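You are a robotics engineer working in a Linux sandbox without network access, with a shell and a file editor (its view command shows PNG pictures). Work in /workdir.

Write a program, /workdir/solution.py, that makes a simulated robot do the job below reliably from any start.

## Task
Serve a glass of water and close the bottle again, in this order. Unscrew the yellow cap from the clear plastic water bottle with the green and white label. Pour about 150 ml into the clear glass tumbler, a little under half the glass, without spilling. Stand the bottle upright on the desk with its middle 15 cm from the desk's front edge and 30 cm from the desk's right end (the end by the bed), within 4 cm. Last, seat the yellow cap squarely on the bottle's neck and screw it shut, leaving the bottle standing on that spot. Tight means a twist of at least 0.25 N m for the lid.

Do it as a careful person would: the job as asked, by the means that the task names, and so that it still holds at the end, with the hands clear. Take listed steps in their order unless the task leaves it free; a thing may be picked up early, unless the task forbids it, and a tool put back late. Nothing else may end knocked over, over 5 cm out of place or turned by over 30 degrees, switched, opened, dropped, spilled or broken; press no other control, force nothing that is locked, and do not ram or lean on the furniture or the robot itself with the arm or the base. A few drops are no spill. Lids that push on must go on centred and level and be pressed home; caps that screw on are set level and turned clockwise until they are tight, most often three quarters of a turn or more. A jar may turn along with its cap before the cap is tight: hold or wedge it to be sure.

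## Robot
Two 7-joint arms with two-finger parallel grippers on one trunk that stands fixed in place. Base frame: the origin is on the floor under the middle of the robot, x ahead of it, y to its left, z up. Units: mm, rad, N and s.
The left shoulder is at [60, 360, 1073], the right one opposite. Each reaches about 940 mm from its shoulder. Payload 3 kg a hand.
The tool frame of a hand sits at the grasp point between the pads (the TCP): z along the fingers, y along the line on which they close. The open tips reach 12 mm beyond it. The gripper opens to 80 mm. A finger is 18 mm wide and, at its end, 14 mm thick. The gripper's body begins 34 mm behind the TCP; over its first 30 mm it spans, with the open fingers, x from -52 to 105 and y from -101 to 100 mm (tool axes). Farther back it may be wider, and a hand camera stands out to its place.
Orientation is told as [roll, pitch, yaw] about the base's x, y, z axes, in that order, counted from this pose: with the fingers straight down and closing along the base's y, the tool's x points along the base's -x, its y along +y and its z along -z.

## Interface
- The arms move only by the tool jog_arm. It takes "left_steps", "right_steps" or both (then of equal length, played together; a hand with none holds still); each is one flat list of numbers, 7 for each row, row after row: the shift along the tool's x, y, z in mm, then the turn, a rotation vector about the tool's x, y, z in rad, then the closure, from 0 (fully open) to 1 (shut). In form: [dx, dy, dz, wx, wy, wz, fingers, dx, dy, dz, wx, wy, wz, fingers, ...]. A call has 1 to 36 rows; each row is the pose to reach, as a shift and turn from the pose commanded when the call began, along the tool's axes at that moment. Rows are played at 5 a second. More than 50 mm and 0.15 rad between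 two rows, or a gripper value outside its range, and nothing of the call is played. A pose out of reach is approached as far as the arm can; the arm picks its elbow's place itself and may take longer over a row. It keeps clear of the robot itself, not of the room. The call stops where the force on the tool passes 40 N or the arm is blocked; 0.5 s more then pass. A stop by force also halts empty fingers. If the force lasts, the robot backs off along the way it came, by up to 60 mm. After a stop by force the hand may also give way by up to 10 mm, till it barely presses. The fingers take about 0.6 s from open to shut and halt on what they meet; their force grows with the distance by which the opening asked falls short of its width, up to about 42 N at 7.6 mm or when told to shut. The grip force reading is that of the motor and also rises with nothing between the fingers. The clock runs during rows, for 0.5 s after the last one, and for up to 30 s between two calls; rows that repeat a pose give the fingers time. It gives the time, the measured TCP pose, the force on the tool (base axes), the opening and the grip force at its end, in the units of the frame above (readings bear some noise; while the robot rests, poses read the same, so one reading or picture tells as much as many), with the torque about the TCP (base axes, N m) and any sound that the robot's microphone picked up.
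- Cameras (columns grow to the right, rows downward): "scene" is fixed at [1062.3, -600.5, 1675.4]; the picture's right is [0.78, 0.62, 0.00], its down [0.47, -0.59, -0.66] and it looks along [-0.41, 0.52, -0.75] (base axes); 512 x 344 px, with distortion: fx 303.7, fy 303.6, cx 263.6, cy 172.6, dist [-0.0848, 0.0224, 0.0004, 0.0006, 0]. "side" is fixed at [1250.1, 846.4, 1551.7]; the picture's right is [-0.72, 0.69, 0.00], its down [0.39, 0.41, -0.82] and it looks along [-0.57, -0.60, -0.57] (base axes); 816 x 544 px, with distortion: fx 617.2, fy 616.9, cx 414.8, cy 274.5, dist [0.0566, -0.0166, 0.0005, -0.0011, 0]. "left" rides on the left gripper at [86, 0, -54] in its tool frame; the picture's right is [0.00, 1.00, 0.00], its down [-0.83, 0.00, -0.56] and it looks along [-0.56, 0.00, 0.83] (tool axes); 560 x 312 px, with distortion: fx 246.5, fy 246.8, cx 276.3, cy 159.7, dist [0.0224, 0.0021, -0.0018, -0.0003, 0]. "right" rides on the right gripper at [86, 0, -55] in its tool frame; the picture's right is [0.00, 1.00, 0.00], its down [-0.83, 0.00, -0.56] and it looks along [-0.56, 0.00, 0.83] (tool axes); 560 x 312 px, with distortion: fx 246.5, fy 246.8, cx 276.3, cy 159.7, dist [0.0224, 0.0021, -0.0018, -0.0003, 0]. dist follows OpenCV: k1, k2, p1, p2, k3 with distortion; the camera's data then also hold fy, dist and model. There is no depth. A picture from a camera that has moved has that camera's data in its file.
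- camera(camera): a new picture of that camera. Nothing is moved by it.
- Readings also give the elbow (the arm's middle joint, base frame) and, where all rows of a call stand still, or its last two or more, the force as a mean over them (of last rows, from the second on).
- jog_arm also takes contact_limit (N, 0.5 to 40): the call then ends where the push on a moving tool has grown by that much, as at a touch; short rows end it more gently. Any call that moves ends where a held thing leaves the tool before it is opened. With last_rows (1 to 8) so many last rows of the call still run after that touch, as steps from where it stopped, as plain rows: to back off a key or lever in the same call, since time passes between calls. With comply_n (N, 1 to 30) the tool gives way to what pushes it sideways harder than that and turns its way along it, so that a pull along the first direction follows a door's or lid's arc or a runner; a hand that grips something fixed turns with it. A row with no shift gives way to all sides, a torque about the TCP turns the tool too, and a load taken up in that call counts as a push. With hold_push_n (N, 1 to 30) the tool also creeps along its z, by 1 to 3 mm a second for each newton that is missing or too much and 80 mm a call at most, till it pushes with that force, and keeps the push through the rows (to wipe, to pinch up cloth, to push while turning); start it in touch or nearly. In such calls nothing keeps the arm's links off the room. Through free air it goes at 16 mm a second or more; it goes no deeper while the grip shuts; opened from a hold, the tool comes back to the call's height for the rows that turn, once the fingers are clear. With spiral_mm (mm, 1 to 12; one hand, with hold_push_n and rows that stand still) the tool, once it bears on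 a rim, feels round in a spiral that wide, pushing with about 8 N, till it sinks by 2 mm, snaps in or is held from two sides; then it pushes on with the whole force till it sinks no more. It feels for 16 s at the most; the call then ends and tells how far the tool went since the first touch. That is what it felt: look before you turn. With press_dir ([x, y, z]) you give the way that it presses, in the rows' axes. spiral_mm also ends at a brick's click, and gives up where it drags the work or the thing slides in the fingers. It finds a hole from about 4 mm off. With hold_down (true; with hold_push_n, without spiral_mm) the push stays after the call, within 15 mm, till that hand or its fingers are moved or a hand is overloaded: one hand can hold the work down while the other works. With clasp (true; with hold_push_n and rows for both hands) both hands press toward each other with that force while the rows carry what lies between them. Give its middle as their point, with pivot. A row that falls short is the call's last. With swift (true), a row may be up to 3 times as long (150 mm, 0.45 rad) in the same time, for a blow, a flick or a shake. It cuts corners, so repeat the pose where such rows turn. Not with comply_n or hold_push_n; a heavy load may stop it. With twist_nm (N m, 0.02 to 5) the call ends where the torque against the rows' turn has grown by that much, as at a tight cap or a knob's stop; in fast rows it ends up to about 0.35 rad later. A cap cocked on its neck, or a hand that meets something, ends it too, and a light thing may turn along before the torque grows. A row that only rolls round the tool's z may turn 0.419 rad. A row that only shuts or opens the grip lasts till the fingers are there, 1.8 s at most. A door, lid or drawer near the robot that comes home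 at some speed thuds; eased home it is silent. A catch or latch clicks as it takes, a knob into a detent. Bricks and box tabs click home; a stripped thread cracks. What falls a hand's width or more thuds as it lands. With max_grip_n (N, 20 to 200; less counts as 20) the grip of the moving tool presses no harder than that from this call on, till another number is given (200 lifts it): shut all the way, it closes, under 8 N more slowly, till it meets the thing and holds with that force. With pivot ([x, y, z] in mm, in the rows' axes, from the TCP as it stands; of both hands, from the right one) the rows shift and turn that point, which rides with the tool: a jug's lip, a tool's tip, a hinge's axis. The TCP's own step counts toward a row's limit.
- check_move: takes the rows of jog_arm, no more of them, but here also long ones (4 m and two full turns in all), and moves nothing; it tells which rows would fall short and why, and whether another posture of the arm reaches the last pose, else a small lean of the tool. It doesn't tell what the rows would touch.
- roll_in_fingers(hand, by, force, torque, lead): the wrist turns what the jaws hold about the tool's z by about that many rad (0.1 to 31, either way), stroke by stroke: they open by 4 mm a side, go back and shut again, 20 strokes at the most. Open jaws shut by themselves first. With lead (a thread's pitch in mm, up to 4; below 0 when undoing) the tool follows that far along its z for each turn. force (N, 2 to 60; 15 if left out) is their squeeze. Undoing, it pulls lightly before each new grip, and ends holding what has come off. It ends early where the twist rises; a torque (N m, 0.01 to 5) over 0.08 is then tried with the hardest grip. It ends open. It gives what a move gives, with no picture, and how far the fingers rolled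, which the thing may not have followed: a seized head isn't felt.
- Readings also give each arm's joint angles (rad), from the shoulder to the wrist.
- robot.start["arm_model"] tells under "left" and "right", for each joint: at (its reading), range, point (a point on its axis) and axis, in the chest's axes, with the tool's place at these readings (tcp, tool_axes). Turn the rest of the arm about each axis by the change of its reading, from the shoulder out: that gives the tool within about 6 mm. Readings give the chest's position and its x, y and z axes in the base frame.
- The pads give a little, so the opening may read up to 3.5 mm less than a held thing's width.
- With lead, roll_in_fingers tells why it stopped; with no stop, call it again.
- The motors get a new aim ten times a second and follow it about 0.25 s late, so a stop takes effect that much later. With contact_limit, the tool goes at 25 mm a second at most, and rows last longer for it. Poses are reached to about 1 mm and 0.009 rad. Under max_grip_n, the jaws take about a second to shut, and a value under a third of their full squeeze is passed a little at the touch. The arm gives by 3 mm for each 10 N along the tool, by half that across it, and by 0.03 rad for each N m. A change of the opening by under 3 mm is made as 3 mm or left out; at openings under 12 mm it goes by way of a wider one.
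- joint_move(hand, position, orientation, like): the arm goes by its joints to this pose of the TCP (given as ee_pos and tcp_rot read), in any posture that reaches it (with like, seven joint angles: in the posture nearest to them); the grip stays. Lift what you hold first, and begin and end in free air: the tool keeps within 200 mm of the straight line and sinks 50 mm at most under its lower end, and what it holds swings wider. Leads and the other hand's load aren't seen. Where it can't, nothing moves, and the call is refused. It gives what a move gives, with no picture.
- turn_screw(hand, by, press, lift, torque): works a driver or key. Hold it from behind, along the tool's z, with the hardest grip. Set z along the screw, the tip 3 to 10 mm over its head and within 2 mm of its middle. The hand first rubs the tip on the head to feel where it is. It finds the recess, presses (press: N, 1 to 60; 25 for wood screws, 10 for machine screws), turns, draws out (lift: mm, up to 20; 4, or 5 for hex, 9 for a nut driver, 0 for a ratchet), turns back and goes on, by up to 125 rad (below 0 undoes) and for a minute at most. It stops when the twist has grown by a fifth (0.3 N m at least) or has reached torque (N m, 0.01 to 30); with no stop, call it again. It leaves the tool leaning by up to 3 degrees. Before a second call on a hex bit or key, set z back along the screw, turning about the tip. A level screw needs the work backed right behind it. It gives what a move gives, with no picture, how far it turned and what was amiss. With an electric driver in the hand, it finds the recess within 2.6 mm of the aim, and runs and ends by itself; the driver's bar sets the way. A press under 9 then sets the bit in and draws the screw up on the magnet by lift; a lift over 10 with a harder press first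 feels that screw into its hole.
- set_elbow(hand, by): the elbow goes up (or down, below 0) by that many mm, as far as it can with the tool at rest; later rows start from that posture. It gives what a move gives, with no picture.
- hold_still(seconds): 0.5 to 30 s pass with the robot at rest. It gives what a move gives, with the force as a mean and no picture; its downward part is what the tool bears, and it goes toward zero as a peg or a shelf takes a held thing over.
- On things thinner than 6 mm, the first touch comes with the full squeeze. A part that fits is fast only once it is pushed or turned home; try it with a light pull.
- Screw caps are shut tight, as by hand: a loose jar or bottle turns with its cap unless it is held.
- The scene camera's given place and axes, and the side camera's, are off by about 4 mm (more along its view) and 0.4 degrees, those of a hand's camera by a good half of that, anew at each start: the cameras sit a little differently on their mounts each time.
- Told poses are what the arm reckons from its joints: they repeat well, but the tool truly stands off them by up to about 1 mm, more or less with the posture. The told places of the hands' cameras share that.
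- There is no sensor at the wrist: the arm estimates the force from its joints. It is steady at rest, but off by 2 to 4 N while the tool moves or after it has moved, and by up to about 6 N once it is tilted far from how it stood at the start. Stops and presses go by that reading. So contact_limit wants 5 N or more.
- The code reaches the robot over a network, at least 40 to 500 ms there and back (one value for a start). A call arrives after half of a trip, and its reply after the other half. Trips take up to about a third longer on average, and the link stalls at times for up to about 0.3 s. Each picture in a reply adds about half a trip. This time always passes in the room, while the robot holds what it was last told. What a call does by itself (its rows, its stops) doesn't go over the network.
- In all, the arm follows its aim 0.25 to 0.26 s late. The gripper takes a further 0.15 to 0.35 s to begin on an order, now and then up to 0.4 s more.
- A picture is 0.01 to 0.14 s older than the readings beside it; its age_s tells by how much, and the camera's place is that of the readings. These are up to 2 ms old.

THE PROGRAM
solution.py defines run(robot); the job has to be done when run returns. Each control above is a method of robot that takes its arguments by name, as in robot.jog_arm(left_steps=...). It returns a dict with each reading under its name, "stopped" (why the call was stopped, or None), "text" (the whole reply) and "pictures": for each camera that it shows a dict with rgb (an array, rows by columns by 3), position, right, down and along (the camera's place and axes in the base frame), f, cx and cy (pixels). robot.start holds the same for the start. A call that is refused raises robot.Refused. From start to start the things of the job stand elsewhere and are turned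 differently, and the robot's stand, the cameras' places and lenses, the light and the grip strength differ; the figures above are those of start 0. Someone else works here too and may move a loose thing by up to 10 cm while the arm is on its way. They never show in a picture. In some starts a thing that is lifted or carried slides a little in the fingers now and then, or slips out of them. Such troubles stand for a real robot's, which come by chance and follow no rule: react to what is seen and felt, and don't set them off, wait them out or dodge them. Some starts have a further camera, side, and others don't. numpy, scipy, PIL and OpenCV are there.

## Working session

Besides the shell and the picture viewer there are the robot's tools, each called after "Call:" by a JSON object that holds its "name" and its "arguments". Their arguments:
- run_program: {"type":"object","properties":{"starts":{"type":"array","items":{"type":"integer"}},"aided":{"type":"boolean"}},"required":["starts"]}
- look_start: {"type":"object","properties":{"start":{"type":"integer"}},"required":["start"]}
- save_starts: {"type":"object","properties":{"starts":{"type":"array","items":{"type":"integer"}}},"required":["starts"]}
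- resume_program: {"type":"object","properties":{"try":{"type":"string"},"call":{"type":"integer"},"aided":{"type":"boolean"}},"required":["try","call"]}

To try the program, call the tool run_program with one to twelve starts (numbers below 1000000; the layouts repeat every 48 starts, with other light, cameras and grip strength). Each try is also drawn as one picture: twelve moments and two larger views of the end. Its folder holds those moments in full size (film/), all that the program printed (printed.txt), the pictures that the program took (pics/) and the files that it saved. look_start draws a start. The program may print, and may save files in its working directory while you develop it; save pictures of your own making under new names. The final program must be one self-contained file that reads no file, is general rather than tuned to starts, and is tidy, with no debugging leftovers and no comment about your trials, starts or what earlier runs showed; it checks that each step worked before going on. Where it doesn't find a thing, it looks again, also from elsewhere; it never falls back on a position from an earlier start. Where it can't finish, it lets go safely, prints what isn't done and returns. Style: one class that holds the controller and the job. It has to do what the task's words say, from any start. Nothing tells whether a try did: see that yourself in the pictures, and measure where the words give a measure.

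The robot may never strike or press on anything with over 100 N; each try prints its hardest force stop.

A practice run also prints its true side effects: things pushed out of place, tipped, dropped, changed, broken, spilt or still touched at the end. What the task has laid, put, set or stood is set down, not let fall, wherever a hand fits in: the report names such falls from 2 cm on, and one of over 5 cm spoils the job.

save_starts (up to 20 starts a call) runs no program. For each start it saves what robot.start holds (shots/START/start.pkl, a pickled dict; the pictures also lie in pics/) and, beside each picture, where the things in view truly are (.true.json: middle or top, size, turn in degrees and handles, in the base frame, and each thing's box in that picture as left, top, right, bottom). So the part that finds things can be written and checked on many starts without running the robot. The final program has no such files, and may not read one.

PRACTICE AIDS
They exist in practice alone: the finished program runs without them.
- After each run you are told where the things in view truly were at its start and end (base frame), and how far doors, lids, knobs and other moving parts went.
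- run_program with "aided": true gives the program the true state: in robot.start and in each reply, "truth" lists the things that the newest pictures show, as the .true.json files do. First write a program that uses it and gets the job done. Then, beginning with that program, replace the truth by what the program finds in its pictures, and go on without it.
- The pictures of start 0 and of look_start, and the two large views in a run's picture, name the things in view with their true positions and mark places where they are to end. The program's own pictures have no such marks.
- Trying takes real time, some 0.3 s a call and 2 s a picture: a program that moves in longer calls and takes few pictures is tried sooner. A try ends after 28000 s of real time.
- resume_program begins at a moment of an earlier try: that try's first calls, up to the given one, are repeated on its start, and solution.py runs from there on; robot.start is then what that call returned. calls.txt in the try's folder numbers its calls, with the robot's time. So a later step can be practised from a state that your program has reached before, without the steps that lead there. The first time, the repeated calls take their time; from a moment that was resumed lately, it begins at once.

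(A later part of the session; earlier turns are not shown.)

```bash
cd /workdir && cat src/e_see.py src/f_job.py
```

```text
    # ---------------------------------------------------------------- seeing

    @staticmethod
    def project(picture, points):
        """The pixels (column, row) at which these points appear."""
        offsets = points - picture["position"]
        depth = np.maximum(offsets @ picture["along"], 1.0)
        x, y = np.clip(offsets @ picture["right"] / depth, -3, 3), np.clip(offsets @ picture["down"] / depth, -3, 3)
        k1, k2, p1, p2, k3 = picture.get("dist", np.zeros(5))
        r2 = x * x + y * y
        gain = 1 + r2 * (k1 + r2 * (k2 + r2 * k3))
        x, y = x * gain + 2 * p1 * x * y + p2 * (r2 + 2 * x * x), y * gain + p1 * (r2 + 2 * y * y) + 2 * p2 * x * y
        return np.stack([picture["cx"] + picture["f"] * x, picture["cy"] + picture.get("fy", picture["f"]) * y], -1)

    @staticmethod
    def sample(image, pixels):
        """An image's values at these pixels; 0 outside of it."""
        flat = pixels.reshape(-1, 2).astype(np.float32)
        grid = np.concatenate([flat, np.zeros((-len(flat) % 1024, 2), np.float32)]).reshape(-1, 1024, 2)
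        values = cv2.remap(image, grid, None, cv2.INTER_LINEAR, borderMode=cv2.BORDER_CONSTANT)
        return values.reshape((-1,) + image.shape[2:])[:len(flat)].reshape(pixels.shape[:-1] + image.shape[2:])

    @staticmethod
    def log_colours(picture, blur=0.7, dark=25):
        return np.log(cv2.GaussianBlur(picture["rgb"].astype(np.float32), (0, 0), blur) + dark)

    @staticmethod
    def grid(centre, reach, step):
        spans = [np.arange(-int(r / s), int(r / s) + 1) * s for r, s in np.broadcast(reach, step + 0 * centre)]
        return centre + np.stack(np.meshgrid(*spans, indexing="ij"), -1).reshape(-1, len(centre))

    def search(self, score, candidates, step, peaks=1):
        """Refines the best few of these candidates, which lie a step apart. Returns the winner and its score."""
        values = np.concatenate([score(part) for part in np.array_split(candidates, 1 + len(candidates) // 4000)])
        found = []
        for _ in range(peaks):
            best = candidates[np.argmax(values)]
            values = np.where((np.abs(candidates - best) < 3.5 * step).all(1), -np.inf, values)
            for fine in (step / 2, step / 5, step / 15):
                near = self.grid(best, 2.1 * fine, fine)
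                scores = score(near)
                best = near[np.argmax(scores)]
            found.append((best, scores.max()))
        return max(found, key=lambda result: result[1])

    def across(self, image, curves, offsets):
        """An image's values on curves (pixels), and so many pixels to their outer side. Outside of it: nan."""
        normals = np.gradient(curves, axis=1)[..., ::-1] * [-1, 1]
        normals /= np.maximum(np.linalg.norm(normals, axis=-1, keepdims=True), 1e-6)
        inside = ((curves > 2) & (curves < np.array(image.shape[1::-1]) - 3)).all(-1)
        return [np.where(inside, self.sample(image, curves + np.reshape(offset, (-1, 1, 1)) * normals), np.nan)
                for offset in offsets]

    def arcs(self, picture, places, radius, heights, degrees):
        """Level arcs round these places, as pixels. Their angles count from the side that faces the camera."""
        facing = self.bearing(picture["position"][:2] - places)[:, None]
        return self.project(picture, self.at_height(places[:, None] + radius * self.way(facing + np.radians(degrees)),
                                                    heights))

    def pixels_per_mm(self, picture, places, height):
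        return picture["f"] / np.maximum((self.at_height(places, height) - picture["position"]) @ picture["along"], 40)

    def see_corner(self, picture):
        """The desk's front right corner, where its warm and light colours end, and how clear it is (0 to 1)."""
        red, _, blue = np.moveaxis(self.log_colours(picture, dark=10), -1, 0)
        warm = np.clip((red - blue - np.percentile(red - blue, 15) - 0.12) / 0.15, 0, 1)
        desk = warm * np.clip((red - np.percentile(red[warm > 0.9], 75) + 1.15) / 0.3, 0, 1)
        along = np.arange(15, 200, 8.0)
        edges = np.concatenate([along[:, None] * [1, 0], along[:, None] * [0, 1]])
        inward = np.repeat([[0, 1], [1, 0]], len(along), 0)

        def score(corners):
            return sum(np.sign(depth) * self.sample(desk, self.project(
                picture, self.at_height(corners[:, None] + edges + depth * inward, 0))).mean(1)
                for depth in (-16, -4, 4, 16)) / 2

        return self.search(score, self.grid(np.array([650.0, -480.0]), 220, 6.0), 6.0)

    def see_glass(self, pictures, places):
        """The one of these places (2 mm apart) at which the glass's dark lines show best, and how well (0 to 1)."""
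        lines = ((GLASS_RIM, GLASS_HEIGHT, np.linspace(0, 360, 49), 2.4, 0.74),
                 (GLASS_FOOT, 0, np.linspace(-50, 50, 11), 3.4, 0.19),
                 (WELL_RADII[0] + 1.5, WELL_FLOOR - 1.5, np.linspace(135, 225, 9), 2.4, 0.07))
        results = []
        for picture in pictures:
            red = self.log_colours(picture, 0.3, 15)[..., 0]

            def score(places):
                total = 0
                for radius, height, degrees, width, weight in lines:
                    width = np.hypot(1.5, width * self.pixels_per_mm(picture, places, height))
                    inner, on, outer = self.across(red, self.arcs(picture, places, radius, height, degrees),
                                                   (-width, 0, width))
                    dip = (np.clip(inner - on, -0.15, 0.15) + np.clip(outer - on, -0.15, 0.15)) / 0.3
                    total = total + weight * np.nan_to_num(np.maximum(dip, -0.5)).mean(1)
                return total

            results.append(self.search(score, places, 2.0, peaks=6))
        return max(results, key=lambda result: result[1])

    def yellowness(self, picture, low, high):
        """From 0 to 1 as a pixel's colour goes from low to high on a scale where cloth is 0.1 and the cap 1.2."""
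        red, green, blue = np.moveaxis(self.log_colours(picture, dark=6), -1, 0)
        share = np.minimum((green - blue - 1.5 * (red - green) - low) / (high - low), (red - green - 0.02) / 0.1)
        return cv2.GaussianBlur(np.clip(share, 0, 1), (0, 0), 0.7)

    def fit_round(self, picture, place, radius, heights, degrees, score):
        """Shifts and scales a curve round a place till it scores best. Returns the new place and the score."""
        def scaled(fits):
            curves = self.arcs(picture, fits[:, :2], radius, heights, degrees)
            middles = self.project(picture, self.at_height(fits[:, None, :2], np.mean(heights)))
            return score(middles + (curves - middles) * (1 + fits[:, 2, None, None] / radius))

        step = np.array([0.6, 0.6, 0.3])
        fit, value = self.search(scaled, self.grid(np.append(place, 0), [5, 5, 1.3], step), step)
        return fit[:2], value

    def see_cap(self, picture, places, bottom, top):
        """The one of these places (3 mm apart) where a level cap between these heights shows best, and how well."""
        yellow, colours = self.yellowness(picture, 0.3, 1.0), self.log_colours(picture)
        degrees = np.linspace(-180, 180, 49)
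        heights = np.interp(np.abs(degrees), [65, 95], [bottom + 0.3, top - 0.3])

        def contrast(curves, width):
            inner, outer = self.across(yellow, curves, (-width, width))
            return np.nan_to_num(inner - outer).mean(1)

        def rough(places):
            return contrast(self.arcs(picture, places, CAP_RADIUS, heights, degrees),
                            np.maximum(2.6, 2.2 * self.pixels_per_mm(picture, places, top)))

        def fine(curves):
            sides = [self.across(channel, curves, (-1, 1)) for channel in cv2.split(colours)]
            edges = np.linalg.norm([inner - outer for inner, outer in sides], axis=0)
            return 0.5 * contrast(curves, 1.5) + np.nan_to_num(np.tanh(edges / 0.4)).mean(1)

        place, clearness = self.search(rough, places, 3.0, peaks=4)
        return self.fit_round(picture, place, CAP_RADIUS, heights, degrees, fine)[0], clearness

    def see_ring(self, picture, guess):
        """The place of the open bottle's neck, by the near half of its yellow ring, and how well it shows."""
        yellow = self.yellowness(picture, 0.05, 0.8)
        shape = CAP_RADIUS - 0.8, (RING_BOTTOM + RING_TOP) / 2, np.linspace(-100, 100, 41)
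        width = 2.6 * self.pixels_per_mm(picture, guess, RING_TOP)

        def ridge(curves):
            inner, on, outer = self.across(yellow, curves, (-width, 0, width))
            return np.nan_to_num(on - np.maximum(inner, outer)).mean(1)

        place = self.search(lambda places: ridge(self.arcs(picture, places, *shape)), self.grid(guess, 16, 1.0), 1.0)[0]
        return self.fit_round(picture, place, *shape, ridge)

    def far_wall(self, picture):
        """The glass's far wall, unrolled: a row for each of LEVELS."""
        around = self.way(self.bearing(self.glass - picture["position"][:2]) + np.radians(np.linspace(-50, 50, 41)))
        radii = np.interp(LEVELS, [WELL_FLOOR, GLASS_HEIGHT], WELL_RADII)
        points = self.at_height(self.glass + radii[:, None, None] * around, LEVELS[:, None])
        return self.sample(self.log_colours(picture), self.project(picture, points))

    def water_level(self, wall, dry_wall):
        """How high the water stands: up to there the far wall looks otherwise than in the empty glass."""
        change = wall - dry_wall
        edges = np.median(np.linalg.norm(change[4:] - change[:-4], axis=-1), 1)
        wet = np.cumsum((np.minimum(edges, 0.16) - 0.075) * (LEVELS[2:-2] > WELL_FLOOR - 2))
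        return LEVELS[2 + np.argmax(wet)] - 1.5 if wet.max() > 0.25 else 0.0

    @staticmethod
    def volume(level):
        """The millilitres in the glass at this level."""
        low, high = WELL_RADII[0], np.interp(level, [WELL_FLOOR, GLASS_HEIGHT], WELL_RADII)
        return np.pi * max(level - WELL_FLOOR, 0) * (low * low + low * high + high * high) / 3000

    # ---------------------------------------------------------------- handling the bottle

    def go_right(self, position, yaws, lean=0.0):
        """Brings the right hand to a place, with the first of these yaws that leaves it room enough."""
        room, ways, _ = self.right_ways([(position, yaw, lean) for yaw in yaws])
        best = np.argmax(np.minimum(room, 10) - 0.1 * np.arange(len(yaws)))
        if room[best] < 0:
            raise RuntimeError("the right hand finds no free way")
        self.travel(RIGHT, *ways[best], speed=240, turn_speed=0.7)
        return yaws[best]

    def park_right(self):
        self.go_right(self.shoulder[RIGHT] + [540, -20, 20], [0.9], 0.25)

    def take_bottle(self, side):
        room, heading, posture, _ = self.plan_grasp(side)
        high, behind, _ = self.approach_poses(self.bottle, heading)
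        self.swing(LEFT, high, posture)
        self.check_glass()
        self.travel(LEFT, behind)
        self.close_in(heading)

    def close_in(self, heading):
        self.bottle = self.sight_bottle()
        at_bottle, axes = self.upright_pose(self.bottle, heading)
        self.travel(LEFT, (at_bottle - np.append(55 * self.way(heading), -3), axes), speed=90)
        self.bottle = self.sight_bottle()
        self.travel(LEFT, self.upright_pose(self.bottle, heading), speed=50)
        self.heading = heading
        self.grip(LEFT, 1.0, BOTTLE_GRIP_N)
        if not self.holds_bottle():
            raise RuntimeError("no bottle")
        self.holding = True
        self.note_hold()

    def retake_bottle(self):
        self.grip(LEFT, 0.0)
        self.holding, self.slide = False, 0.0
        self.bottle = self.sight_bottle()
        self.travel(LEFT, *self.plan_retreat(), speed=90)
        self.take_bottle(self.arm_side())

    def carry(self, place, heading):
        for _ in range(3):
            self.check_glass()
            positions, axes = self.plan_route(place, heading)
            stopped = self.move(LEFT, (positions[0], axes[0]), speed=45)
            self.check_hold()
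            stopped = stopped or self.glide(LEFT, positions, axes, 80, 0.35)
            self.check_hold()
            if not stopped:
                self.heading = heading
                return
            self.retake_bottle()
        raise RuntimeError("the bottle keeps slipping")

    def stand(self, place):
        self.move(LEFT, self.upright_pose(place, self.heading, 12), speed=45)
        self.move(LEFT, self.upright_pose(place, self.heading, -7), speed=15, contact_limit=5)
        self.bottle = place
        self.grip(LEFT, 0.0)
        self.slide = 0.0
        self.travel(LEFT, self.upright_pose(place, self.heading), speed=30)
        self.check_hold()
        self.grip(LEFT, 1.0, BOTTLE_GRIP_N)
        self.note_hold()

    def cap_yaws(self):
        """Yaws at which the right camera sees the neck past the left hand and the wrist can turn both ways."""
        middle = self.bearing(self.bottle - self.shoulder[RIGHT][:2]) + 0.4
        yaws = middle + self.wrap(self.heading + np.radians([90, -90, 120, -120, 60, -60]) - middle)
        return yaws[np.argsort(np.abs(yaws - middle) + [0, 0, 0.8, 0.8, 1.0, 1.0])]

    def put_cap_down(self):
        place = self.plan_cap_rest()
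        own = self.bearing(self.commanded[RIGHT][0] - self.shoulder[RIGHT]) - self.joints(RIGHT)[6]
        yaws = sorted([-0.6, 0.2, 1.0, 1.8, 2.6], key=lambda yaw: abs(yaw - own))
        path = self.plan_cap_route(self.at_height(place, 24), yaws)
        if not self.glide(RIGHT, *path, 170, 0.7):
            self.sight_neck()
            self.shift(RIGHT, -15 * UP, speed=15, contact_limit=5)
        self.grip(RIGHT, 0.3)
        self.shift(RIGHT, 60 * UP, speed=90)
        self.cap = self.find_cap()

    def fetch_cap(self):
        for _ in range(3):
            self.closure[RIGHT] = 0.3
            yaws = self.cap_yaws()[0] + np.radians([0, 30, -30, 60, -60, 90, -90])
            self.go_right(self.at_height(self.cap, 160), yaws)
            self.cap = self.find_cap()
            yaw = self.go_right(self.at_height(self.cap, 50), yaws)
            self.cap = self.find_cap()
            self.travel(RIGHT, (self.at_height(self.cap, 28), self.from_above(yaw)), speed=60)
            self.move(RIGHT, (self.at_height(self.cap, 13.5), self.from_above(yaw)), speed=25, contact_limit=8)
            self.find_cap()
            self.grip(RIGHT, 1.0, CAP_GRIP_N)
            self.sight_neck()
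            if self.holds_cap():
                path = self.plan_cap_route(self.at_height(self.bottle, CAP_HOLD_HEIGHT + 42), self.cap_yaws())
                if not self.glide(RIGHT, *path, 170, 0.7):
                    return
            self.grip(RIGHT, 0.3)
            self.cap = self.find_cap()
        raise RuntimeError("the cap cannot be picked up")

    # ---------------------------------------------------------------- the job

    def open_bottle(self):
        self.park_right()
        self.take_bottle(self.choose_side())
        _, place, heading, _ = self.plan_work_spot(self.joints(LEFT))
        if np.linalg.norm(place - self.bottle) > 1 or self.gap_to_glass(self.arm_balls(LEFT, self.joints(LEFT))) < 5:
            self.carry(place, heading)
            self.stand(place)
        self.closure[RIGHT] = 0.35
        yaw = self.go_right(self.at_height(self.bottle, CAP_HOLD_HEIGHT + 35), self.cap_yaws())
        place = self.sight_cap()
        self.travel(RIGHT, (self.at_height(place, CAP_HOLD_HEIGHT + 18), self.from_above(yaw)), speed=60)
        self.travel(RIGHT, (self.at_height(place, CAP_HOLD_HEIGHT), self.from_above(yaw)), speed=25, contact_limit=8)
        self.sight_cap()
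        for _ in range(3):
            _, why = self.roll(-9.0, 1.5, -THREAD_PITCH)
            if self.holds_cap():
                break
        else:
            raise RuntimeError("the cap does not come off")
        self.grip(RIGHT, 1.0, CAP_GRIP_N)
        stopped = self.shift(RIGHT, 30 * UP, speed=35)
        self.sight_neck()
        if stopped:
            self.grip(RIGHT, 0.3)
            self.cap = self.find_cap()
        else:
            self.put_cap_down()

    def pour(self):
        _, plan, postures = self.plan_pour(self.joints(LEFT))
        start = self.held_bottle(*[pose[0] for pose in self.pour_poses(plan, np.zeros(1))[:2]])[0][:2]
        route = self.follow(LEFT, self.joints(LEFT), *[path[None, ::4] for path in self.plan_route(start, plan[0])])[0][0]
        way = self.plan_view(self.at_height(self.glass, 50), 0.45, 240, np.vstack([route, postures[::2]]))
        self.closure[RIGHT] = 0.0
        self.travel(RIGHT, *way, speed=240, turn_speed=0.7)
        self.carry(start, plan[0])
        self.check_glass()
        tilt = np.radians(56)
        self.glide(LEFT, *self.pour_poses(plan, np.linspace(0, tilt, 30))[:2], 90, 0.3)
        self.check_hold()
        tilt = self.meter(plan, tilt)
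        self.glide(LEFT, *self.pour_poses(plan, np.linspace(tilt, 0, 40))[:2], 120, 0.5)
        self.check_hold()
        self.check_glass()

    def stand_on_spot(self):
        self.park_right()
        _, place, heading, _ = self.plan_final_spot(self.joints(LEFT))
        self.carry(place, heading)
        self.stand(place)

    def close_bottle(self):
        self.fetch_cap()
        self.shift(RIGHT, self.sight_neck() - 18 * UP, speed=50)
        self.shift(RIGHT, self.sight_neck(), speed=20)
        self.sight_neck()
        self.shift(RIGHT, -28 * UP, speed=12, contact_limit=5)
        self.sight_neck()
        self.roll(12.0, TIGHT_NM, THREAD_PITCH)
        self.sight_cap()
        self.shift(RIGHT, 50 * UP, speed=60)
        self.grip(LEFT, 0.0)
        self.holding = False
        self.travel(LEFT, *self.plan_retreat(), speed=90)
        self.sight_cap()
        self.park_right()

    def serve(self):
        self.survey()
        self.open_bottle()
        self.pour()
        self.stand_on_spot()
        self.close_bottle()


def run(robot):
    WaterServer(robot).serve()
```

```bash
cd /workdir && cat dev1.py build.py mock.py mk.sh t4.py t5.py
```

```text
import pickle, sys, traceback
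np.set_printoptions(precision=1,suppress=True,linewidth=200)
LOG=open('log.txt','w')
def log(*a): print(*a,file=LOG,flush=True)
class Base(WaterServer):
    def __init__(s,robot):
        s.truth={};s.n=0;super().__init__(robot)
    def take_reply(s,r,resync=()):
        for t in (r.get('truth') or []):
            o=s.truth.get(t['name'])
            if o and t['name']=='tumbler' and np.linalg.norm(np.subtract(o['centre'],t['centre']))>1.8: log('!! GLASS MOVED',o['centre'],t['centre'],s.state.get('t'))
            s.truth[t['name']]=t
        x=' | '.join(l for l in r['text'].split('\n') if not l.startswith(('left_','right_','chest','t:','left joints','right joints')))
        if x and 't' in r: log('   t',r['t'],x[:230],'L',r['left_ee_pos'],r['left_grip_width'],'R',r['right_ee_pos'],r['right_grip_width'])
        return super().take_reply(r,resync)
    def picture(s,c,tag=None):
        p=super().picture(c);tag=tag or sys._getframe(1).f_code.co_name;s.n+=1
        pickle.dump(dict(pic=p,st={k:v for k,v in s.state.items() if k not in('text','truth','arm_model')},truth={k:v for k,v in s.truth.items() if k in('water bottle','tumbler','lid','front desk strip')},slide=s.slide,hold=s.held_bottle(*s.pose(LEFT))),open(f'{s.n:03d}_{tag}_{c}.pkl','wb'))
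        return p
    def tc(s,n): return np.array(s.truth[n]['centre'])
    def inhand(s):
        f,A=s.held_bottle(*s.pose(LEFT));return A.T@(s.tc('water bottle')-f)-[0,0,106.5],s.truth['water bottle']['tilt'],round(np.degrees(np.arccos(A[2,2])),1)
    def capinhand(s):
        p,A=s.pose(RIGHT);return A.T@(s.tc('lid')-p),s.truth['lid']['tilt'],round(np.degrees(np.arccos(-A[2,2])),1)
class Aided(Base):
    def survey(s):
        s.corner=np.array(s.truth['front desk strip']['top'][:2])-[135,665];s.glass=s.tc('tumbler')[:2];s.bottle=s.tc('water bottle')[:2]
        s.travel(RIGHT,(np.array([650.,-120,1160]),s.from_above(0.)),speed=240);s.picture(RIGHT)
        s.travel(LEFT,(np.array([650.,270,1190]),s.from_above(0.)),speed=240);s.picture(LEFT)
        s.travel(RIGHT,(np.array([770.,-250,1130]),s.from_above(-1.4)),speed=240,turn_speed=.7);s.picture(RIGHT,'corner')
        s.travel(LEFT,(np.array([500.,420,1200]),s.from_above(0.)),speed=240)
        seen=[]
        for k in range(2):
            way=s.plan_view(s.at_height(s.glass,50),0.95,290,unlike=seen)
            if way: s.travel(RIGHT,*way,speed=240,turn_speed=.7);seen.append(s.picture(RIGHT,'close')['position'])
        s.glass=s.tc('tumbler')[:2];s.bottle=s.tc('water bottle')[:2]
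    def sight_bottle(s):
        s.picture(LEFT);b=s.tc('water bottle')[:2]
        if np.linalg.norm(b-s.bottle)>3: log('!! BOTTLE MOVED',s.bottle,b,s.state['t'],s.truth['water bottle']['tilt'])
        if s.truth['water bottle']['tilt']>10: raise RuntimeError('bottle down')
        return b
    def note_hold(s): s.picture(LEFT);log('hold',s.state['t'],*s.inhand(),s.opening(LEFT),s.state['left_finger_force'])
    def check_hold(s):
        s.picture(LEFT);h=s.inhand();log('chk ',s.state['t'],*h,s.opening(LEFT),np.round(s.joints(LEFT),2).tolist())
        if h[0][2]<-3 and s.holds_bottle(): s.slide-=h[0][2];log('!! SLIDE',s.slide)
    def sight_cap(s): s.picture(RIGHT);log('cap ',s.state['t'],s.tc('lid'),s.truth['lid']['tilt'],s.tc('water bottle'),s.truth['water bottle']['tilt'],s.pose(RIGHT)[0]);return s.tc('lid')[:2]
    def find_cap(s):
        if s.tc('lid')[2]>800 or s.pose(RIGHT)[0][2]>980: s.picture('scene')
        s.picture(RIGHT);c=s.tc('lid');log('find',s.state['t'],c,s.truth['lid']['tilt'],s.pose(RIGHT)[0])
        if s.cap is not None and np.linalg.norm(c[:2]-s.cap)>3: log('!! CAP MOVED',s.cap,c)
        if s.truth['lid']['tilt']>10 or abs(c[2]-786)>3: log('!! CAP ODD',s.truth['lid'])
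        return c[:2]
    def sight_neck(s):
        s.picture(RIGHT);d=s.tc('water bottle')-s.tc('lid');log('neck',s.state['t'],d,*s.capinhand(),s.tc('water bottle'),s.truth['water bottle']['tilt']);return d*[1,1,0]
    def check_glass(s): s.picture(RIGHT);s.glass=s.tc('tumbler')[:2]
    def meter(s,plan,tilt):
        dry=s.far_wall(s.picture(RIGHT,'m'));data=[];v=0;rests=[25,85];prev=0;tp=s.state['t']
        def look(kind):
            wall=s.far_wall(s.picture(RIGHT,'m'));lv=s.water_level(wall,dry);F=s.state['left_mean force'][2] if kind=='rest' else None
            data.append((s.state['t'],np.degrees(tilt),kind,lv,F,s.n));log('pour',s.state['t'],round(np.degrees(tilt),1),kind,lv,round(s.volume(lv)),F,*s.inhand());return s.volume(lv)
        while tilt<np.radians(96):
            step=np.radians((3 if tilt<np.radians(70) else 2) if v==0 else 1.4 if v<85 else .7)
            if s.play(LEFT,*s.pour_poses(plan,tilt+step*np.array([.5,1]))[:2]): break
            tilt+=step;prev=v;v=look('move')
            if rests and rests[0]<v<125:
                rests.pop(0)
                for k in range(3):
                    s.take_reply(s.robot.hold_still(seconds=.6));prev=v;v=look('rest')
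                    if v>135: break
            if v+max(0,v-prev)*.9>146: break
        pickle.dump(data,open('meter.pkl','wb'));s.dry=dry;return tilt
    def stand_on_spot(s):
        lv=s.water_level(s.far_wall(s.picture(RIGHT,'final')),s.dry);log('FINAL',lv,s.volume(lv));super().stand_on_spot()
def run(robot):
    try: Aided(robot).serve();print('finished')
    except Exception: log(traceback.format_exc());print(traceback.format_exc()[-300:])
import sys
parts=['a_head','b_geom','c_ctrl','d_plan','e_see','f_job']
import os
src=''.join(open(f'src/{p}.py').read() for p in parts if os.path.exists(f'src/{p}.py'))
open('core.py','w').write(src)
open('solution.py','w').write(src+''.join('\n\n'+open(f).read() for f in sys.argv[1:]))
"""kinematic stand-in for the robot: checks flow, reach and clearances; no physics, no real pictures"""
import pickle, numpy as np, sys, time, traceback, importlib
from scipy.spatial.transform import Rotation
import core
from core import *
from offl import truth
class Refused(Exception): pass
class Mock:
    Refused=Refused
    def __init__(m,i,events=None):
        m.start=pickle.load(open(f'shots/{i}/start.pkl','rb'));m.w=w=WaterServer(m)
        m.bottle,w.glass,w.corner=truth(i);m.bottle=m.bottle.astype(float)
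        m.q={h:w.joints(h) for h in(LEFT,RIGHT)};m.cmd={h:w.pose(h) for h in m.q};m.open={h:80. for h in m.q}
        m.off={h:w.pose(h)[0]-w.links(h,m.q[h])[3] for h in m.q}
        m.t=0;m.calls=0;m.foot=w.at_height(m.bottle,0);m.axes=np.eye(3);m.bheld=None;m.cheld=None;m.capon=True;m.cap=None;m.capaxes=np.eye(3)
        m.worst={};m.vol=0;m.onset=np.radians(77);m.events=events or {};m.notes=[]
        m.start.update(m.reply(None))
    def pose(m,h):
        f,_,_,t=m.w.links(h,m.q[h]);return t+m.off[h],f[6]
    def cappos(m): return m.foot+m.axes[:,2]*210 if m.capon else m.cap
    def truth(m):
        tl=lambda A:round(np.degrees(np.arccos(np.clip(A[2,2],-1,1))))
        return [dict(name='water bottle',centre=list(m.foot+m.axes[:,2]*106.5),tilt=tl(m.axes)),dict(name='tumbler',centre=[*m.w.glass,826.],tilt=0),dict(name='lid',centre=list(m.cappos()),tilt=tl(m.axes if m.capon else m.capaxes)),dict(name='front desk strip',top=[*(m.w.corner+[135,665]),780])]
    def reply(m,stop,**k):
        m.calls+=1;r=dict(stopped=stop,text=stop or '',t=round(m.t,1),truth=m.truth(),**k)
        for h in m.q:
            p,A=m.pose(h);r[h+'_ee_pos']=np.round(p,1).tolist();r[h+'_tcp_rot']=Rotation.from_matrix(A@FINGERS_DOWN).as_euler('xyz').tolist();r[h+'_joint angles']=m.q[h].tolist();r[h+'_grip_width']=m.open[h];r[h+'_finger_force']=0;r[h+'_contact_force']=[0,0,0];r[h+'_mean force']=[0,0,m.vol/102]
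        return r
    def note(m,k,v):
        if v<m.worst.get(k,(1e9,))[0]:
            f=sys._getframe();names=[]
            while f: names.append(f.f_code.co_name);f=f.f_back
            m.worst[k]=(round(float(v)),'<'.join([n for n in names if n not in('note','step','jog_arm','play','move','travel','glide','shift','serve','run','<module>','go','joint_move','swing')][:2]))
    def step(m,h):
        w=m.w;p,A=m.pose(h)
        if h==LEFT and m.bheld: m.foot=p+A@m.bheld[0];m.axes=A@m.bheld[1]
        if h==RIGHT and m.cheld: m.cap=p+A@m.cheld[0];m.capaxes=A@m.cheld[1];m.note('capedge',(m.cap[:2]-w.corner).min());m.note('capglass',np.linalg.norm(m.cap[:2]-w.glass))
        B=w.arm_balls(h,m.q[h]);B[:,:3]+=m.off[h];o=RIGHT if h==LEFT else LEFT;O=w.arm_balls(o,m.q[o]);O[:,:3]+=m.off[o];bb=w.placed(BOTTLE_BALLS,m.foot,m.axes)
        m.note(h[0]+'desk',w.gap_to_desk(B));m.note(h[0]+'glass',w.gap_to_glass(B));m.note('arms',w.gap_between(B,O));m.note('bglass',w.gap_to_glass(bb))
        m.note(h[0]+'bottle',w.gap_between(np.delete(B,[28,29,30,31],0),bb))
    def flow(m,dt):
        m.t+=dt;tilt=np.arccos(np.clip(m.axes[2,2],-1,1));eq=np.degrees(tilt-m.onset)*19
        if eq>m.vol and not m.capon: m.vol+=(eq-m.vol)*(1-np.exp(-dt/3.5))
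    def fingers(m,h,c):
        p,A=m.pose(h);want=80*(1-c)
        if h==LEFT:
            near=np.linalg.norm(np.cross(p-m.foot,m.axes[:,2]))<14
            if want<60 and (m.bheld or near): m.bheld=m.bheld or (A.T@(m.foot-p),A.T@m.axes);m.open[h]=58.;return
            if m.bheld: m.bheld=None;m.note('drop',780-m.foot[2]);m.foot[2]=780;m.axes=np.eye(3)
        if not(h==LEFT and not m.capon and False):
            near=np.linalg.norm(p-m.cappos())<14 and h==RIGHT
            if want<32 and near:
                if not m.capon: m.cheld=m.cheld or (A.T@(m.cap-p),A.T@m.capaxes)
                m.open[h]=30.7;return
            if h==RIGHT and m.cheld: m.cheld=None;m.note('capdrop',786.5-m.cap[2]);m.cap[2]=786.5;m.capaxes=np.eye(3)*np.sign(m.capaxes[2,2])
        m.open[h]=want
    def jog_arm(m,left_steps=None,right_steps=None,contact_limit=None,**k):
        h=LEFT if left_steps else RIGHT;rows=np.array(left_steps or right_steps).reshape(-1,7);assert len(rows)<=36
        p0,A0=m.cmd[h];P=p0+rows[:,:3]@A0.T;AA=A0@Rotation.from_rotvec(rows[:,3:6]).as_matrix();pp,pa=p0,A0;stop=None
        for p,A in zip(P,AA):
            if np.linalg.norm(p-pp)>50.01 or Rotation.from_matrix(A@pa.T).magnitude()>.1501: raise Refused('row too long')
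            pp,pa=p,A
        for n,(p,A,c) in enumerate(zip(P,AA,rows[:,6])):
            q,miss=m.w.follow(h,m.q[h],(p-m.off[h])[None,None],A[None,None]);m.q[h]=q[0,0];m.note(h[0]+'miss',-miss[0,0]);m.cmd[h]=(p,A);m.step(h);m.fingers(h,c);m.flow(.2)
            if contact_limit and (h==LEFT and m.bheld and m.foot[2]<779.5 or h==RIGHT and (p[2]<792.5 or m.cheld and np.linalg.norm(m.cap[:2]-m.foot[:2])<20 and m.cap[2]<993.5)): stop='the force on the tool changed by as much as was asked';break
            stop=m.event(h)
            if stop: break
        m.flow(.9);return m.reply(stop)
    def event(m,h):
        e=m.events
        if h==RIGHT and m.cheld and 'cap' in e:
            e['cap'][0]-=1
            if e['cap'][0]<0:
                _,d,flip=e.pop('cap');m.cheld=None;m.cap=np.append(m.cap[:2]+d,786.5);m.capaxes=np.diag([1.,flip,flip]);m.open[h]=5.;m.notes.append(f'cap fell at {m.cap[:2].round()}');return 'the held thing left the tool'
        if h==LEFT and m.bheld and 'bottle' in e and m.foot[2]>790 and m.axes[2,2]>.99:
            e['bottle']-=1
            if e['bottle']<0: e.pop('bottle');m.bheld=None;m.foot[2]=780;m.open[h]=5.;m.notes.append('bottle fell');return 'the held thing left the tool'
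    def joint_move(m,hand,position,orientation,like=None):
        A=Rotation.from_euler('xyz',orientation).as_matrix()@FINGERS_DOWN;p=np.array(position)
        q,miss=m.w.follow(hand,np.array(like),np.repeat((p-m.off[hand])[None,None],4,1),np.repeat(A[None,None],4,1));m.note('swingmiss',-miss[0,-1])
        q0=m.q[hand]
        for s in np.linspace(0,1,12): m.q[hand]=q0+s*(q[0,-1]-q0);m.step(hand)
        m.cmd[hand]=m.pose(hand);m.flow(5);return m.reply(None)
    def roll_in_fingers(m,hand,by,force=15,torque=None,lead=None):
        p,A=m.pose(hand);m.flow(25);m.note('capaim',-np.linalg.norm(p[:2]-m.foot[:2]))
        if by<0:
            m.cap=m.cappos();m.capon=False;m.cheld=(A.T@(m.cap-p),A.T);m.open[hand]=31.;goal=p+[0,0,8];dq=-1.9;why='it has come off its thread and is still held'
        else: m.cheld=None;m.capon=True;m.open[hand]=48.;goal=p-[0,0,3];dq=.6;why='the twist at the wrist rose to the torque asked for'
        m.q[hand][6]+=dq;m.q[hand]=m.w.follow(hand,m.q[hand],(goal-m.off[hand])[None,None],m.pose(hand)[1][None,None])[0][0,0];m.cmd[hand]=m.pose(hand);m.step(hand)
        return m.reply(why,**{'fingers rolled':by*.5})
    def hold_still(m,seconds): m.flow(seconds+.85);return m.reply(None)
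    def camera(m,camera):
        m.flow(.35);m.calls+=1;p,A=m.pose(camera if camera in m.q else RIGHT)
        pic=dict(rgb=np.zeros((8,8,3),np.uint8),position=p+A@[86,0,-55],right=A@[0,1,0],down=A@[-.83,0,-.56],along=A@[-.56,0,.83],f=246.5,cx=276.,cy=160.)
        return dict(pictures={camera:pic},text='',truth=m.truth())
if __name__=='__main__':
    import os,io
    os.makedirs('/tmp/mock',exist_ok=True)
    src=open('solution.py').read().replace("open('log.txt'","open('/tmp/mock/log.txt'").replace("pickle.dump(","(lambda *a:0)(").replace("open(f'{s.n:03d}_{tag}_{c}.pkl','wb')","0").replace("open('meter.pkl','wb')","0")
    S={};exec(compile(src,'solution.py','exec'),S)
    ev=eval(sys.argv[2]) if len(sys.argv)>2 else (lambda i:{})
    for i in eval(sys.argv[1]):
        m=Mock(i,ev(i));t=time.time()
        class T(S['Aided']):
            def water_level(s,*a): return np.interp(m.vol,[s.volume(h) for h in range(11,90)],range(11,90)) if m.vol>3 else 0.
        w=T(m)
        try: w.serve();res='ok'
        except Exception as e: res='FAIL '+repr(e)+' @'+'<'.join(f.name for f in traceback.extract_tb(e.__traceback__)[::-1][:4])
        lim=dict(ldesk=3,rdesk=-3,lglass=4,rglass=6,arms=2,bglass=6,lbottle=-6,rbottle=2,lmiss=-2,rmiss=-2,swingmiss=-2,capedge=45,capglass=70,drop=-4,capdrop=-5,capaim=-2)
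        print(i,res,f't={m.t:.0f} calls={m.calls} cpu={time.time()-t:.0f} vol={m.vol:.0f} off={np.linalg.norm(m.foot[:2]-m.w.corner-SPOT_FROM_CORNER):.0f}',{k:v for k,v in m.worst.items() if v[0]<lim[k]},*m.notes,flush=True)
#!/bin/bash
cd /workdir
OMP_NUM_THREADS=1 python3 mock.py "range(0,36,2)" "${1:-lambda i:{\}}" > /tmp/m1.txt 2>&1 & OMP_NUM_THREADS=1 python3 mock.py "range(1,36,2)" "${1:-lambda i:{\}}" > /tmp/m2.txt 2>&1; wait
sort -n /tmp/m1.txt /tmp/m2.txt | grep -v ' ok .*{}' | cut -c1-330; echo "clean: $(cat /tmp/m1.txt /tmp/m2.txt | grep -c ' ok .*{}')"
from see0 import *
import core
from core import *
W=WaterServer.__new__(WaterServer)
out={};rows=[]
def wetness(wall,dry):
    ch=np.linalg.norm(wall-dry,axis=-1)
    return ch
for i in (1,2,3,4,7,9,10,12,15,19,31):
    D=load(f'runs/010_start{i}/meter.pkl');fs=sorted(glob.glob(f'runs/010_start{i}/*_m_right.pkl'))
    d0=load(fs[0]);W.glass=np.array(d0['truth']['tumbler']['centre'][:2])
    def wall(p): return W.far_wall(p)-np.median(W.log_colours(p)[::4,::4]-base[::4,::4],axis=(0,1))
    base=W.log_colours(d0['pic']);dry=wall(d0['pic']);lv=0;res=[];ims=[]
    for f,d in zip(fs[1:],D):
        dd=load(f);w=wall(dd['pic']);ch=np.linalg.norm(w-dry,axis=-1)
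        sc=np.clip((ch-0.11)/0.06,-1,1).mean(1)*(LEVELS>WELL_FLOOR-3);cum=np.cumsum(sc)/2
        ok=(LEVELS>=lv-3)&(LEVELS<max(lv,WELL_FLOOR)+18)
        k=np.argmax(np.where(ok,cum,-1e9));lv=LEVELS[k]-1 if cum[k]>1 else 0
        if d[1]>74:
            im=cv2.resize(np.clip(ch[::-1]*800,0,255).astype(np.uint8),None,fx=2,fy=1)[...,None].repeat(3,2);y=int((79.5-lv)*2);cv2.line(im,(0,y),(12,y),(0,0,255),1);ims.append(im)
        fresh=LEVELS>(lv+7 if lv else (0 if d[1]<74 else 20));dry[fresh]=0.3*dry[fresh]+0.7*w[fresh]
        A=dd['hold'][1];res.append((d[0],np.degrees(np.arccos(A[2,2])),d[1],d[2],lv,d[4],dd['pic']['age_s']))
    out[i]=res;print(i,' '.join(f"{r[2]:.0f}{r[3][0]}:{r[4]:.0f}" for r in res if r[2]>74))
    ims=ims[:19];ims+=[0*im]*(19-len(ims));rows.append(np.hstack(ims))
pickle.dump(out,open('levels.pkl','wb'));cv2.imwrite('view/a.png',np.vstack(rows))
import pickle,numpy as np
from scipy import optimize
np.set_printoptions(precision=2,suppress=True,linewidth=200)
L=pickle.load(open('levels.pkl','rb'));ids=list(L)
def vol(l,s,fl):
    lo,hi=30.5,np.interp(l,[10.5,92],[30.5,37.5]);return s*np.pi*(l-fl)*(lo*lo+lo*hi+hi*hi)/3000
def sim(R,t0,k,c,p,col):
    T=[R[0][0]-3];A=[R[0][col]]
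    for r in R:
        if r[3]=='move': T+=[r[0]-.75,r[0]-.35];A+=[A[-1],r[col]]
    ts=np.arange(R[0][0],R[-1][0]+1,.1);a=np.interp(ts,T,A);V=np.zeros(len(ts));v=0
    for j in range(len(ts)):
        e=k*(a[j]-t0)-v
        if e>0: v+=.1*c*(e/40)**p
        V[j]=v
    return ts,V
for col in (1,2):
  def res(x,show=False):
    k,c,p,s,fl=x[:5];out=[]
    for i,t0 in zip(ids,x[5:]):
        R=L[i];ts,V=sim(R,t0,k,c,p,col)
        e=[(vol(r[4],s,fl)-np.interp(r[0]+.1,ts,V)) for r in R if 16<r[4]<66]
        w=[((b[5]-a[5])*102-(np.interp(b[0]-.45,ts,V)-np.interp(a[0]-.45,ts,V))) for a,b in zip(R,R[1:]) if a[5] is not None and b[5] is not None]
        out+=list(np.array(e)/4)+list(np.array(w)/2)
        if show: print(i,round(t0,1),np.round(e).astype(int),np.round(w,0))
    return out
  f=optimize.least_squares(res,[19,10,1.3,1,10.5]+[78]*len(ids));J=f.jac;print(f.x[:5],np.sqrt(np.diag(np.linalg.inv(J.T@J)))[:5],f.cost);res(f.x,col==2)
  print([round(vol(l,*f.x[3:5])) for l in (40,50,52,54,56,58,92)])
```

```bash
cd /workdir && cat q1.py see0.py m1.py offl.py x1.py; ls runs; ls runs/010_start1 | head -150
```

```text
from see0 import *
import core,time,json,sys
from core import *
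from mont import mont
W=WaterServer.__new__(WaterServer)
np.set_printoptions(precision=2,suppress=True,linewidth=220)
def files(pat):
    return [f for p in pat.split(',') for f in sorted(glob.glob('runs/'+p))]
def tr(d,n): return np.array(d['truth'][n]['centre'],float)
def cor(d): return np.array(d['truth']['front desk strip']['top'][:2])-[135,665]
def strip(c,step): return W.grid(c+[150.,600],[135,520],step)
if __name__=='__main__':
  if 'corner' in sys.argv:
    for f in files('010_*/*corner*'):
        d=load(f);c,s=W.see_corner(d['pic']);print(f,c-cor(d),round(s,2))
  if 'bottle' in sys.argv:
    for f in files('010_*/*survey*'):
        d=load(f);t=time.time();P=strip(cor(d),3.);b=tr(d,'water bottle')[:2];c,s=W.see_cap(d['pic'],P,RING_BOTTOM,CAP_TOP);t=time.time()-t
        print(f,c-b,round(s,2),'other',round(W.see_cap(d['pic'],P[np.linalg.norm(P-b,axis=1)>30],RING_BOTTOM,CAP_TOP)[1],2),W.project(d['pic'],W.at_height(b,210)).round(),round(t,1))
  if 'glass' in sys.argv:
    for f in files('010_*/*survey*,010_*/*close*'):
        d=load(f);t=time.time();P=strip(cor(d),2.);b=tr(d,'tumbler')[:2];c,s=W.see_glass([d['pic']],P);t=time.time()-t
        print(f,c-b,round(s,2),round(t,1))
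  if 'cap' in sys.argv:
    for f in files('010_*/*_cap_right*'):
        d=load(f);b=tr(d,'lid');P=W.grid(b[:2]+[.7,1.1],120,3.);h=(RING_BOTTOM,CAP_TOP) if b[2]>900 else (0,CAP_HEIGHT);c,s=W.see_cap(d['pic'],P,*h);A=W.pose.__func__(type('o',(),dict(state=d['st']))(),RIGHT)
        print(f[9:],(c-b[:2])@A[1][:2,:2],round(s,2),'other',round(W.see_cap(d['pic'],P[np.linalg.norm(P-b[:2],axis=1)>25],*h)[1],2),round(A[0][2]-b[2]))
  if 'ring' in sys.argv:
    for f in files('010_*/*neck*'):
        d=load(f);b=tr(d,'water bottle');A=W.pose.__func__(type('o',(),dict(state=d['st']))(),RIGHT)
        if np.linalg.norm(A[0][:2]-b[:2])>20: continue
        c,s=W.see_ring(d['pic'],b[:2]);print(f[9:],(c-b[:2])@A[1][:2,:2],round(s,2),round(A[0][2]))
import numpy as np, cv2, pickle, glob, os
from scipy import ndimage
def project(p,P):
    d=P-p['position'];z=np.maximum(d@p['along'],1e-3);x=d@p['right']/z;y=d@p['down']/z
    k1,k2,p1,p2,k3=p.get('dist',np.zeros(5));r=x*x+y*y;g=1+r*(k1+r*(k2+r*k3))
    return np.stack([p['cx']+p['f']*(x*g+2*p1*x*y+p2*(r+2*x*x)),p['cy']+p.get('fy',p['f'])*(y*g+p1*(r+2*y*y)+2*p2*x*y)],-1)
def samp(im,uv):
    sh=uv.shape[:-1];m=uv.reshape(-1,2)
    if im.ndim==2: return ndimage.map_coordinates(im,m.T[::-1],order=1,mode='nearest').reshape(sh)
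    return np.stack([ndimage.map_coordinates(im[...,c],m.T[::-1],order=1,mode='nearest') for c in range(im.shape[2])],-1).reshape(sh+(-1,))
def load(f): return pickle.load(open(f,'rb'))
def circ(c,r,z,n=60):
    a=np.arange(n)*2*np.pi/n;return np.stack([c[0]+r*np.cos(a),c[1]+r*np.sin(a),np.full(n,780.+z)],-1)
def crop(p,P,w=70,s=5):
    u,v=project(p,np.array(P,float));M=np.array([[s,0,s*(w-u)],[0,s,s*(w-v)]]);return cv2.warpAffine(p['rgb'][...,::-1],M,(2*w*s,2*w*s),flags=cv2.INTER_CUBIC),lambda Q:project(p,Q)@M[:,:2].T+M[:,2]
def dots(im,uv,col):
    for u,v in uv.reshape(-1,2): cv2.circle(im,(int(round(u)),int(round(v))),1,col,-1)
def wall_map(p,g):
    b=np.arctan2(*(g[:2]-p['position'][:2])[::-1]);a=b+np.radians(np.linspace(-50,50,41));h=np.arange(0,76,0.5)[:,None]
    r=29.5+(h-9)*0.095
    P=np.stack(np.broadcast_arrays(g[0]+r*np.cos(a),g[1]+r*np.sin(a),780+h),-1)
    return h[:,0],samp(np.log(cv2.GaussianBlur(p['rgb'].astype(np.float32),(0,0),0.7)+25),project(p,P))
import sys,glob,pickle,cv2,numpy as np
from mont import mont
pat,cols,sc=sys.argv[1],int(sys.argv[2]),float(sys.argv[3])
fs=[]
for p in pat.split(','): fs+=sorted(glob.glob('runs/'+p))
sel=eval(sys.argv[4]) if len(sys.argv)>4 else slice(None)
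fs=fs[sel]
mont([pickle.load(open(f,'rb'))['pic']['rgb'][...,::-1].copy() for f in fs],cols,'view/a.png',sc,[f.split('start')[1].replace('.pkl','') for f in fs]);print(len(fs))
import pickle, json, glob, numpy as np, time, sys
import core
from core import *
np.set_printoptions(precision=2,suppress=True,linewidth=200)
class Fake:
    def __init__(s,i): s.start=pickle.load(open(f'shots/{i}/start.pkl','rb'))
def truth(i):
    th={}
    for f in glob.glob(f'shots/{i}/pics/*.true.json'):
        for t in json.load(open(f))['things']: th[t['name']]=t
    return np.array(th['water bottle']['centre'][:2]),np.array(th['tumbler']['centre'][:2]),np.array(th['front desk strip']['top'][:2])-[135,665]
def make(i):
    w=WaterServer(Fake(i));w.bottle,w.glass,w.corner=truth(i);return w
if __name__=='__main__':
  for i in range(36):
    w=make(i);t=time.time();s=f'{i:2d} '
    for side in (1,-1):
        g=w.plan_grasp(side);k=w.plan_work_spot(g[3]);p=w.plan_pour(k[3]);f=w.plan_final_spot(p[2][0])
        h=w.pour_poses(p[1],np.radians([70.,85]))[2]-92
        s+=f'| {side:+d} g{g[0]:4.0f} w{k[0]:4.0f} p{p[0]:4.0f} ({np.degrees(p[1][0]):4.0f} {np.degrees(p[1][1]):.0f} {p[1][2]:2.0f} h{h[0]:3.0f}{h[1]:3.0f}) f{f[0]:4.0f} off{np.linalg.norm(f[1]-w.corner-SPOT_FROM_CORNER):3.0f} '
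    print(s,f'{time.time()-t:.1f}s')
class Exp(Aided):
    def __init__(s,robot,i):
        st=pickle.load(open(f'/workdir/shots/{i}/start.pkl','rb'))
        for k in ('arm_model','chest position'): robot.start.setdefault(k,st[k])
        s.truth={};s.n=0;s.state={}
        if 'left_ee_pos' not in robot.start: robot.start.update(robot.hold_still(seconds=.5))
        WaterServer.__init__(s,robot)
        s.picture('scene');s.picture(LEFT);s.picture(RIGHT)
        if 'front desk strip' in s.truth: s.corner=np.array(s.truth['front desk strip']['top'][:2])-[135,665]
        s.glass=s.tc('tumbler')[:2];s.bottle=s.tc('water bottle')[:2]
        for h in (LEFT,RIGHT): s.closure[h]=1. if s.state[h+'_finger_force']>5 else 1-min(80,s.opening(h))/80
        s.holding=s.holds_bottle();s.heading=s.bearing(s.pose(LEFT)[1][:,2])
    def rest(s,sec=1.):
        r=s.take_reply(s.robot.hold_still(seconds=sec));return r['left_mean force'][2]
003_start5
004_start5
005_start5
006_start5
007_start5
008_start0
008_start8
009_start0
009_start8
010_start1
010_start10
010_start12
010_start15
010_start19
010_start2
010_start3
010_start31
010_start4
010_start6
010_start7
010_start9
011_start6
001_survey_right.pkl
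002_survey_left.pkl
003_corner_right.pkl
004_close_right.pkl
005_close_right.pkl
006_check_glass_right.pkl
007_sight_bottle_left.pkl
008_sight_bottle_left.pkl
009_note_hold_left.pkl
010_check_glass_right.pkl
011_check_hold_left.pkl
012_check_hold_left.pkl
013_check_hold_left.pkl
014_note_hold_left.pkl
015_sight_cap_right.pkl
016_sight_cap_right.pkl
017_sight_neck_right.pkl
018_sight_neck_right.pkl
019_find_cap_right.pkl
020_check_glass_right.pkl
021_check_hold_left.pkl
022_check_hold_left.pkl
023_check_glass_right.pkl
024_check_hold_left.pkl
025_m_right.pkl
026_m_right.pkl
027_m_right.pkl
028_m_right.pkl
029_m_right.pkl
030_m_right.pkl
031_m_right.pkl
032_m_right.pkl
033_m_right.pkl
034_m_right.pkl
035_m_right.pkl
036_m_right.pkl
037_m_right.pkl
038_m_right.pkl
039_m_right.pkl
040_m_right.pkl
041_m_right.pkl
042_m_right.pkl
043_m_right.pkl
044_m_right.pkl
045_m_right.pkl
046_m_right.pkl
047_check_hold_left.pkl
048_check_glass_right.pkl
049_final_right.pkl
050_check_glass_right.pkl
051_check_hold_left.pkl
052_check_hold_left.pkl
053_check_hold_left.pkl
054_note_hold_left.pkl
055_find_cap_right.pkl
056_find_cap_right.pkl
057_find_cap_right.pkl
058_sight_neck_right.pkl
059_sight_neck_right.pkl
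060_sight_neck_right.pkl
061_sight_neck_right.pkl
062_sight_neck_right.pkl
063_sight_cap_right.pkl
064_sight_cap_right.pkl
calls.txt
film
film.png
log.txt
meter.pkl
pics
printed.txt
solution.py
```

```bash
cd /workdir && cat runs/010_start6/log.txt | cut -c1-260 | head -120; cat shots/0/*.true.json | head -c 2500
```

```text
hold 32.5 [0.3 0.4 0.5] 0 0.2 59.0 12.2
chk  35.0 [  0.5   0.5 -20.3] 0 0.1 51.7 [0.02, 0.44, 0.01, 2.14, 2.28, 1.02, -2.73]
!! SLIDE 20.30004659337007
   t 38.5 heard: thud | stopped in row 13 (left hand): the held thing left the tool; the commanded pose is now the measured one L [617.7, 77.8, 931.6] 51.7 R [599.4, -380.1, 1093.0] 80.1
chk  38.5 [ -39.   -60.9 -195.9] 141 0.2 51.7 [0.18, 0.36, 0.14, 2.28, 2.4, 1.0, -2.84]
!! SLIDE 216.1581904584155
   t 40.1 heard: thud, thud, thud L [617.9, 77.9, 932.1] 79.8 R [599.3, -380.1, 1093.0] 80.1
!! BOTTLE MOVED [713. 237.] [164. 383.] 40.1 90
Traceback (most recent call last):
  File "solution.py", line 907, in run
    try: Aided(robot).serve();print('finished')
         ~~~~~~~~~~~~~~~~~~^^
  File "solution.py", line 823, in serve
    self.open_bottle()
    ~~~~~~~~~~~~~~~~^^
  File "solution.py", line 759, in open_bottle
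    self.carry(place, heading)
    ~~~~~~~~~~^^^^^^^^^^^^^^^^
  File "solution.py", line 699, in carry
    self.retake_bottle()
    ~~~~~~~~~~~~~~~~~~^^
  File "solution.py", line 684, in retake_bottle
    self.bottle = self.sight_bottle()
                  ~~~~~~~~~~~~~~~~~^^
  File "solution.py", line 872, in sight_bottle
    if s.truth['water bottle']['tilt']>10: raise RuntimeError('bottle down')
                                           ^^^^^^^^^^^^^^^^^^^^^^^^^^^^^^^^^
RuntimeError: bottle down
cat: 'shots/0/*.true.json': No such file or directory
```

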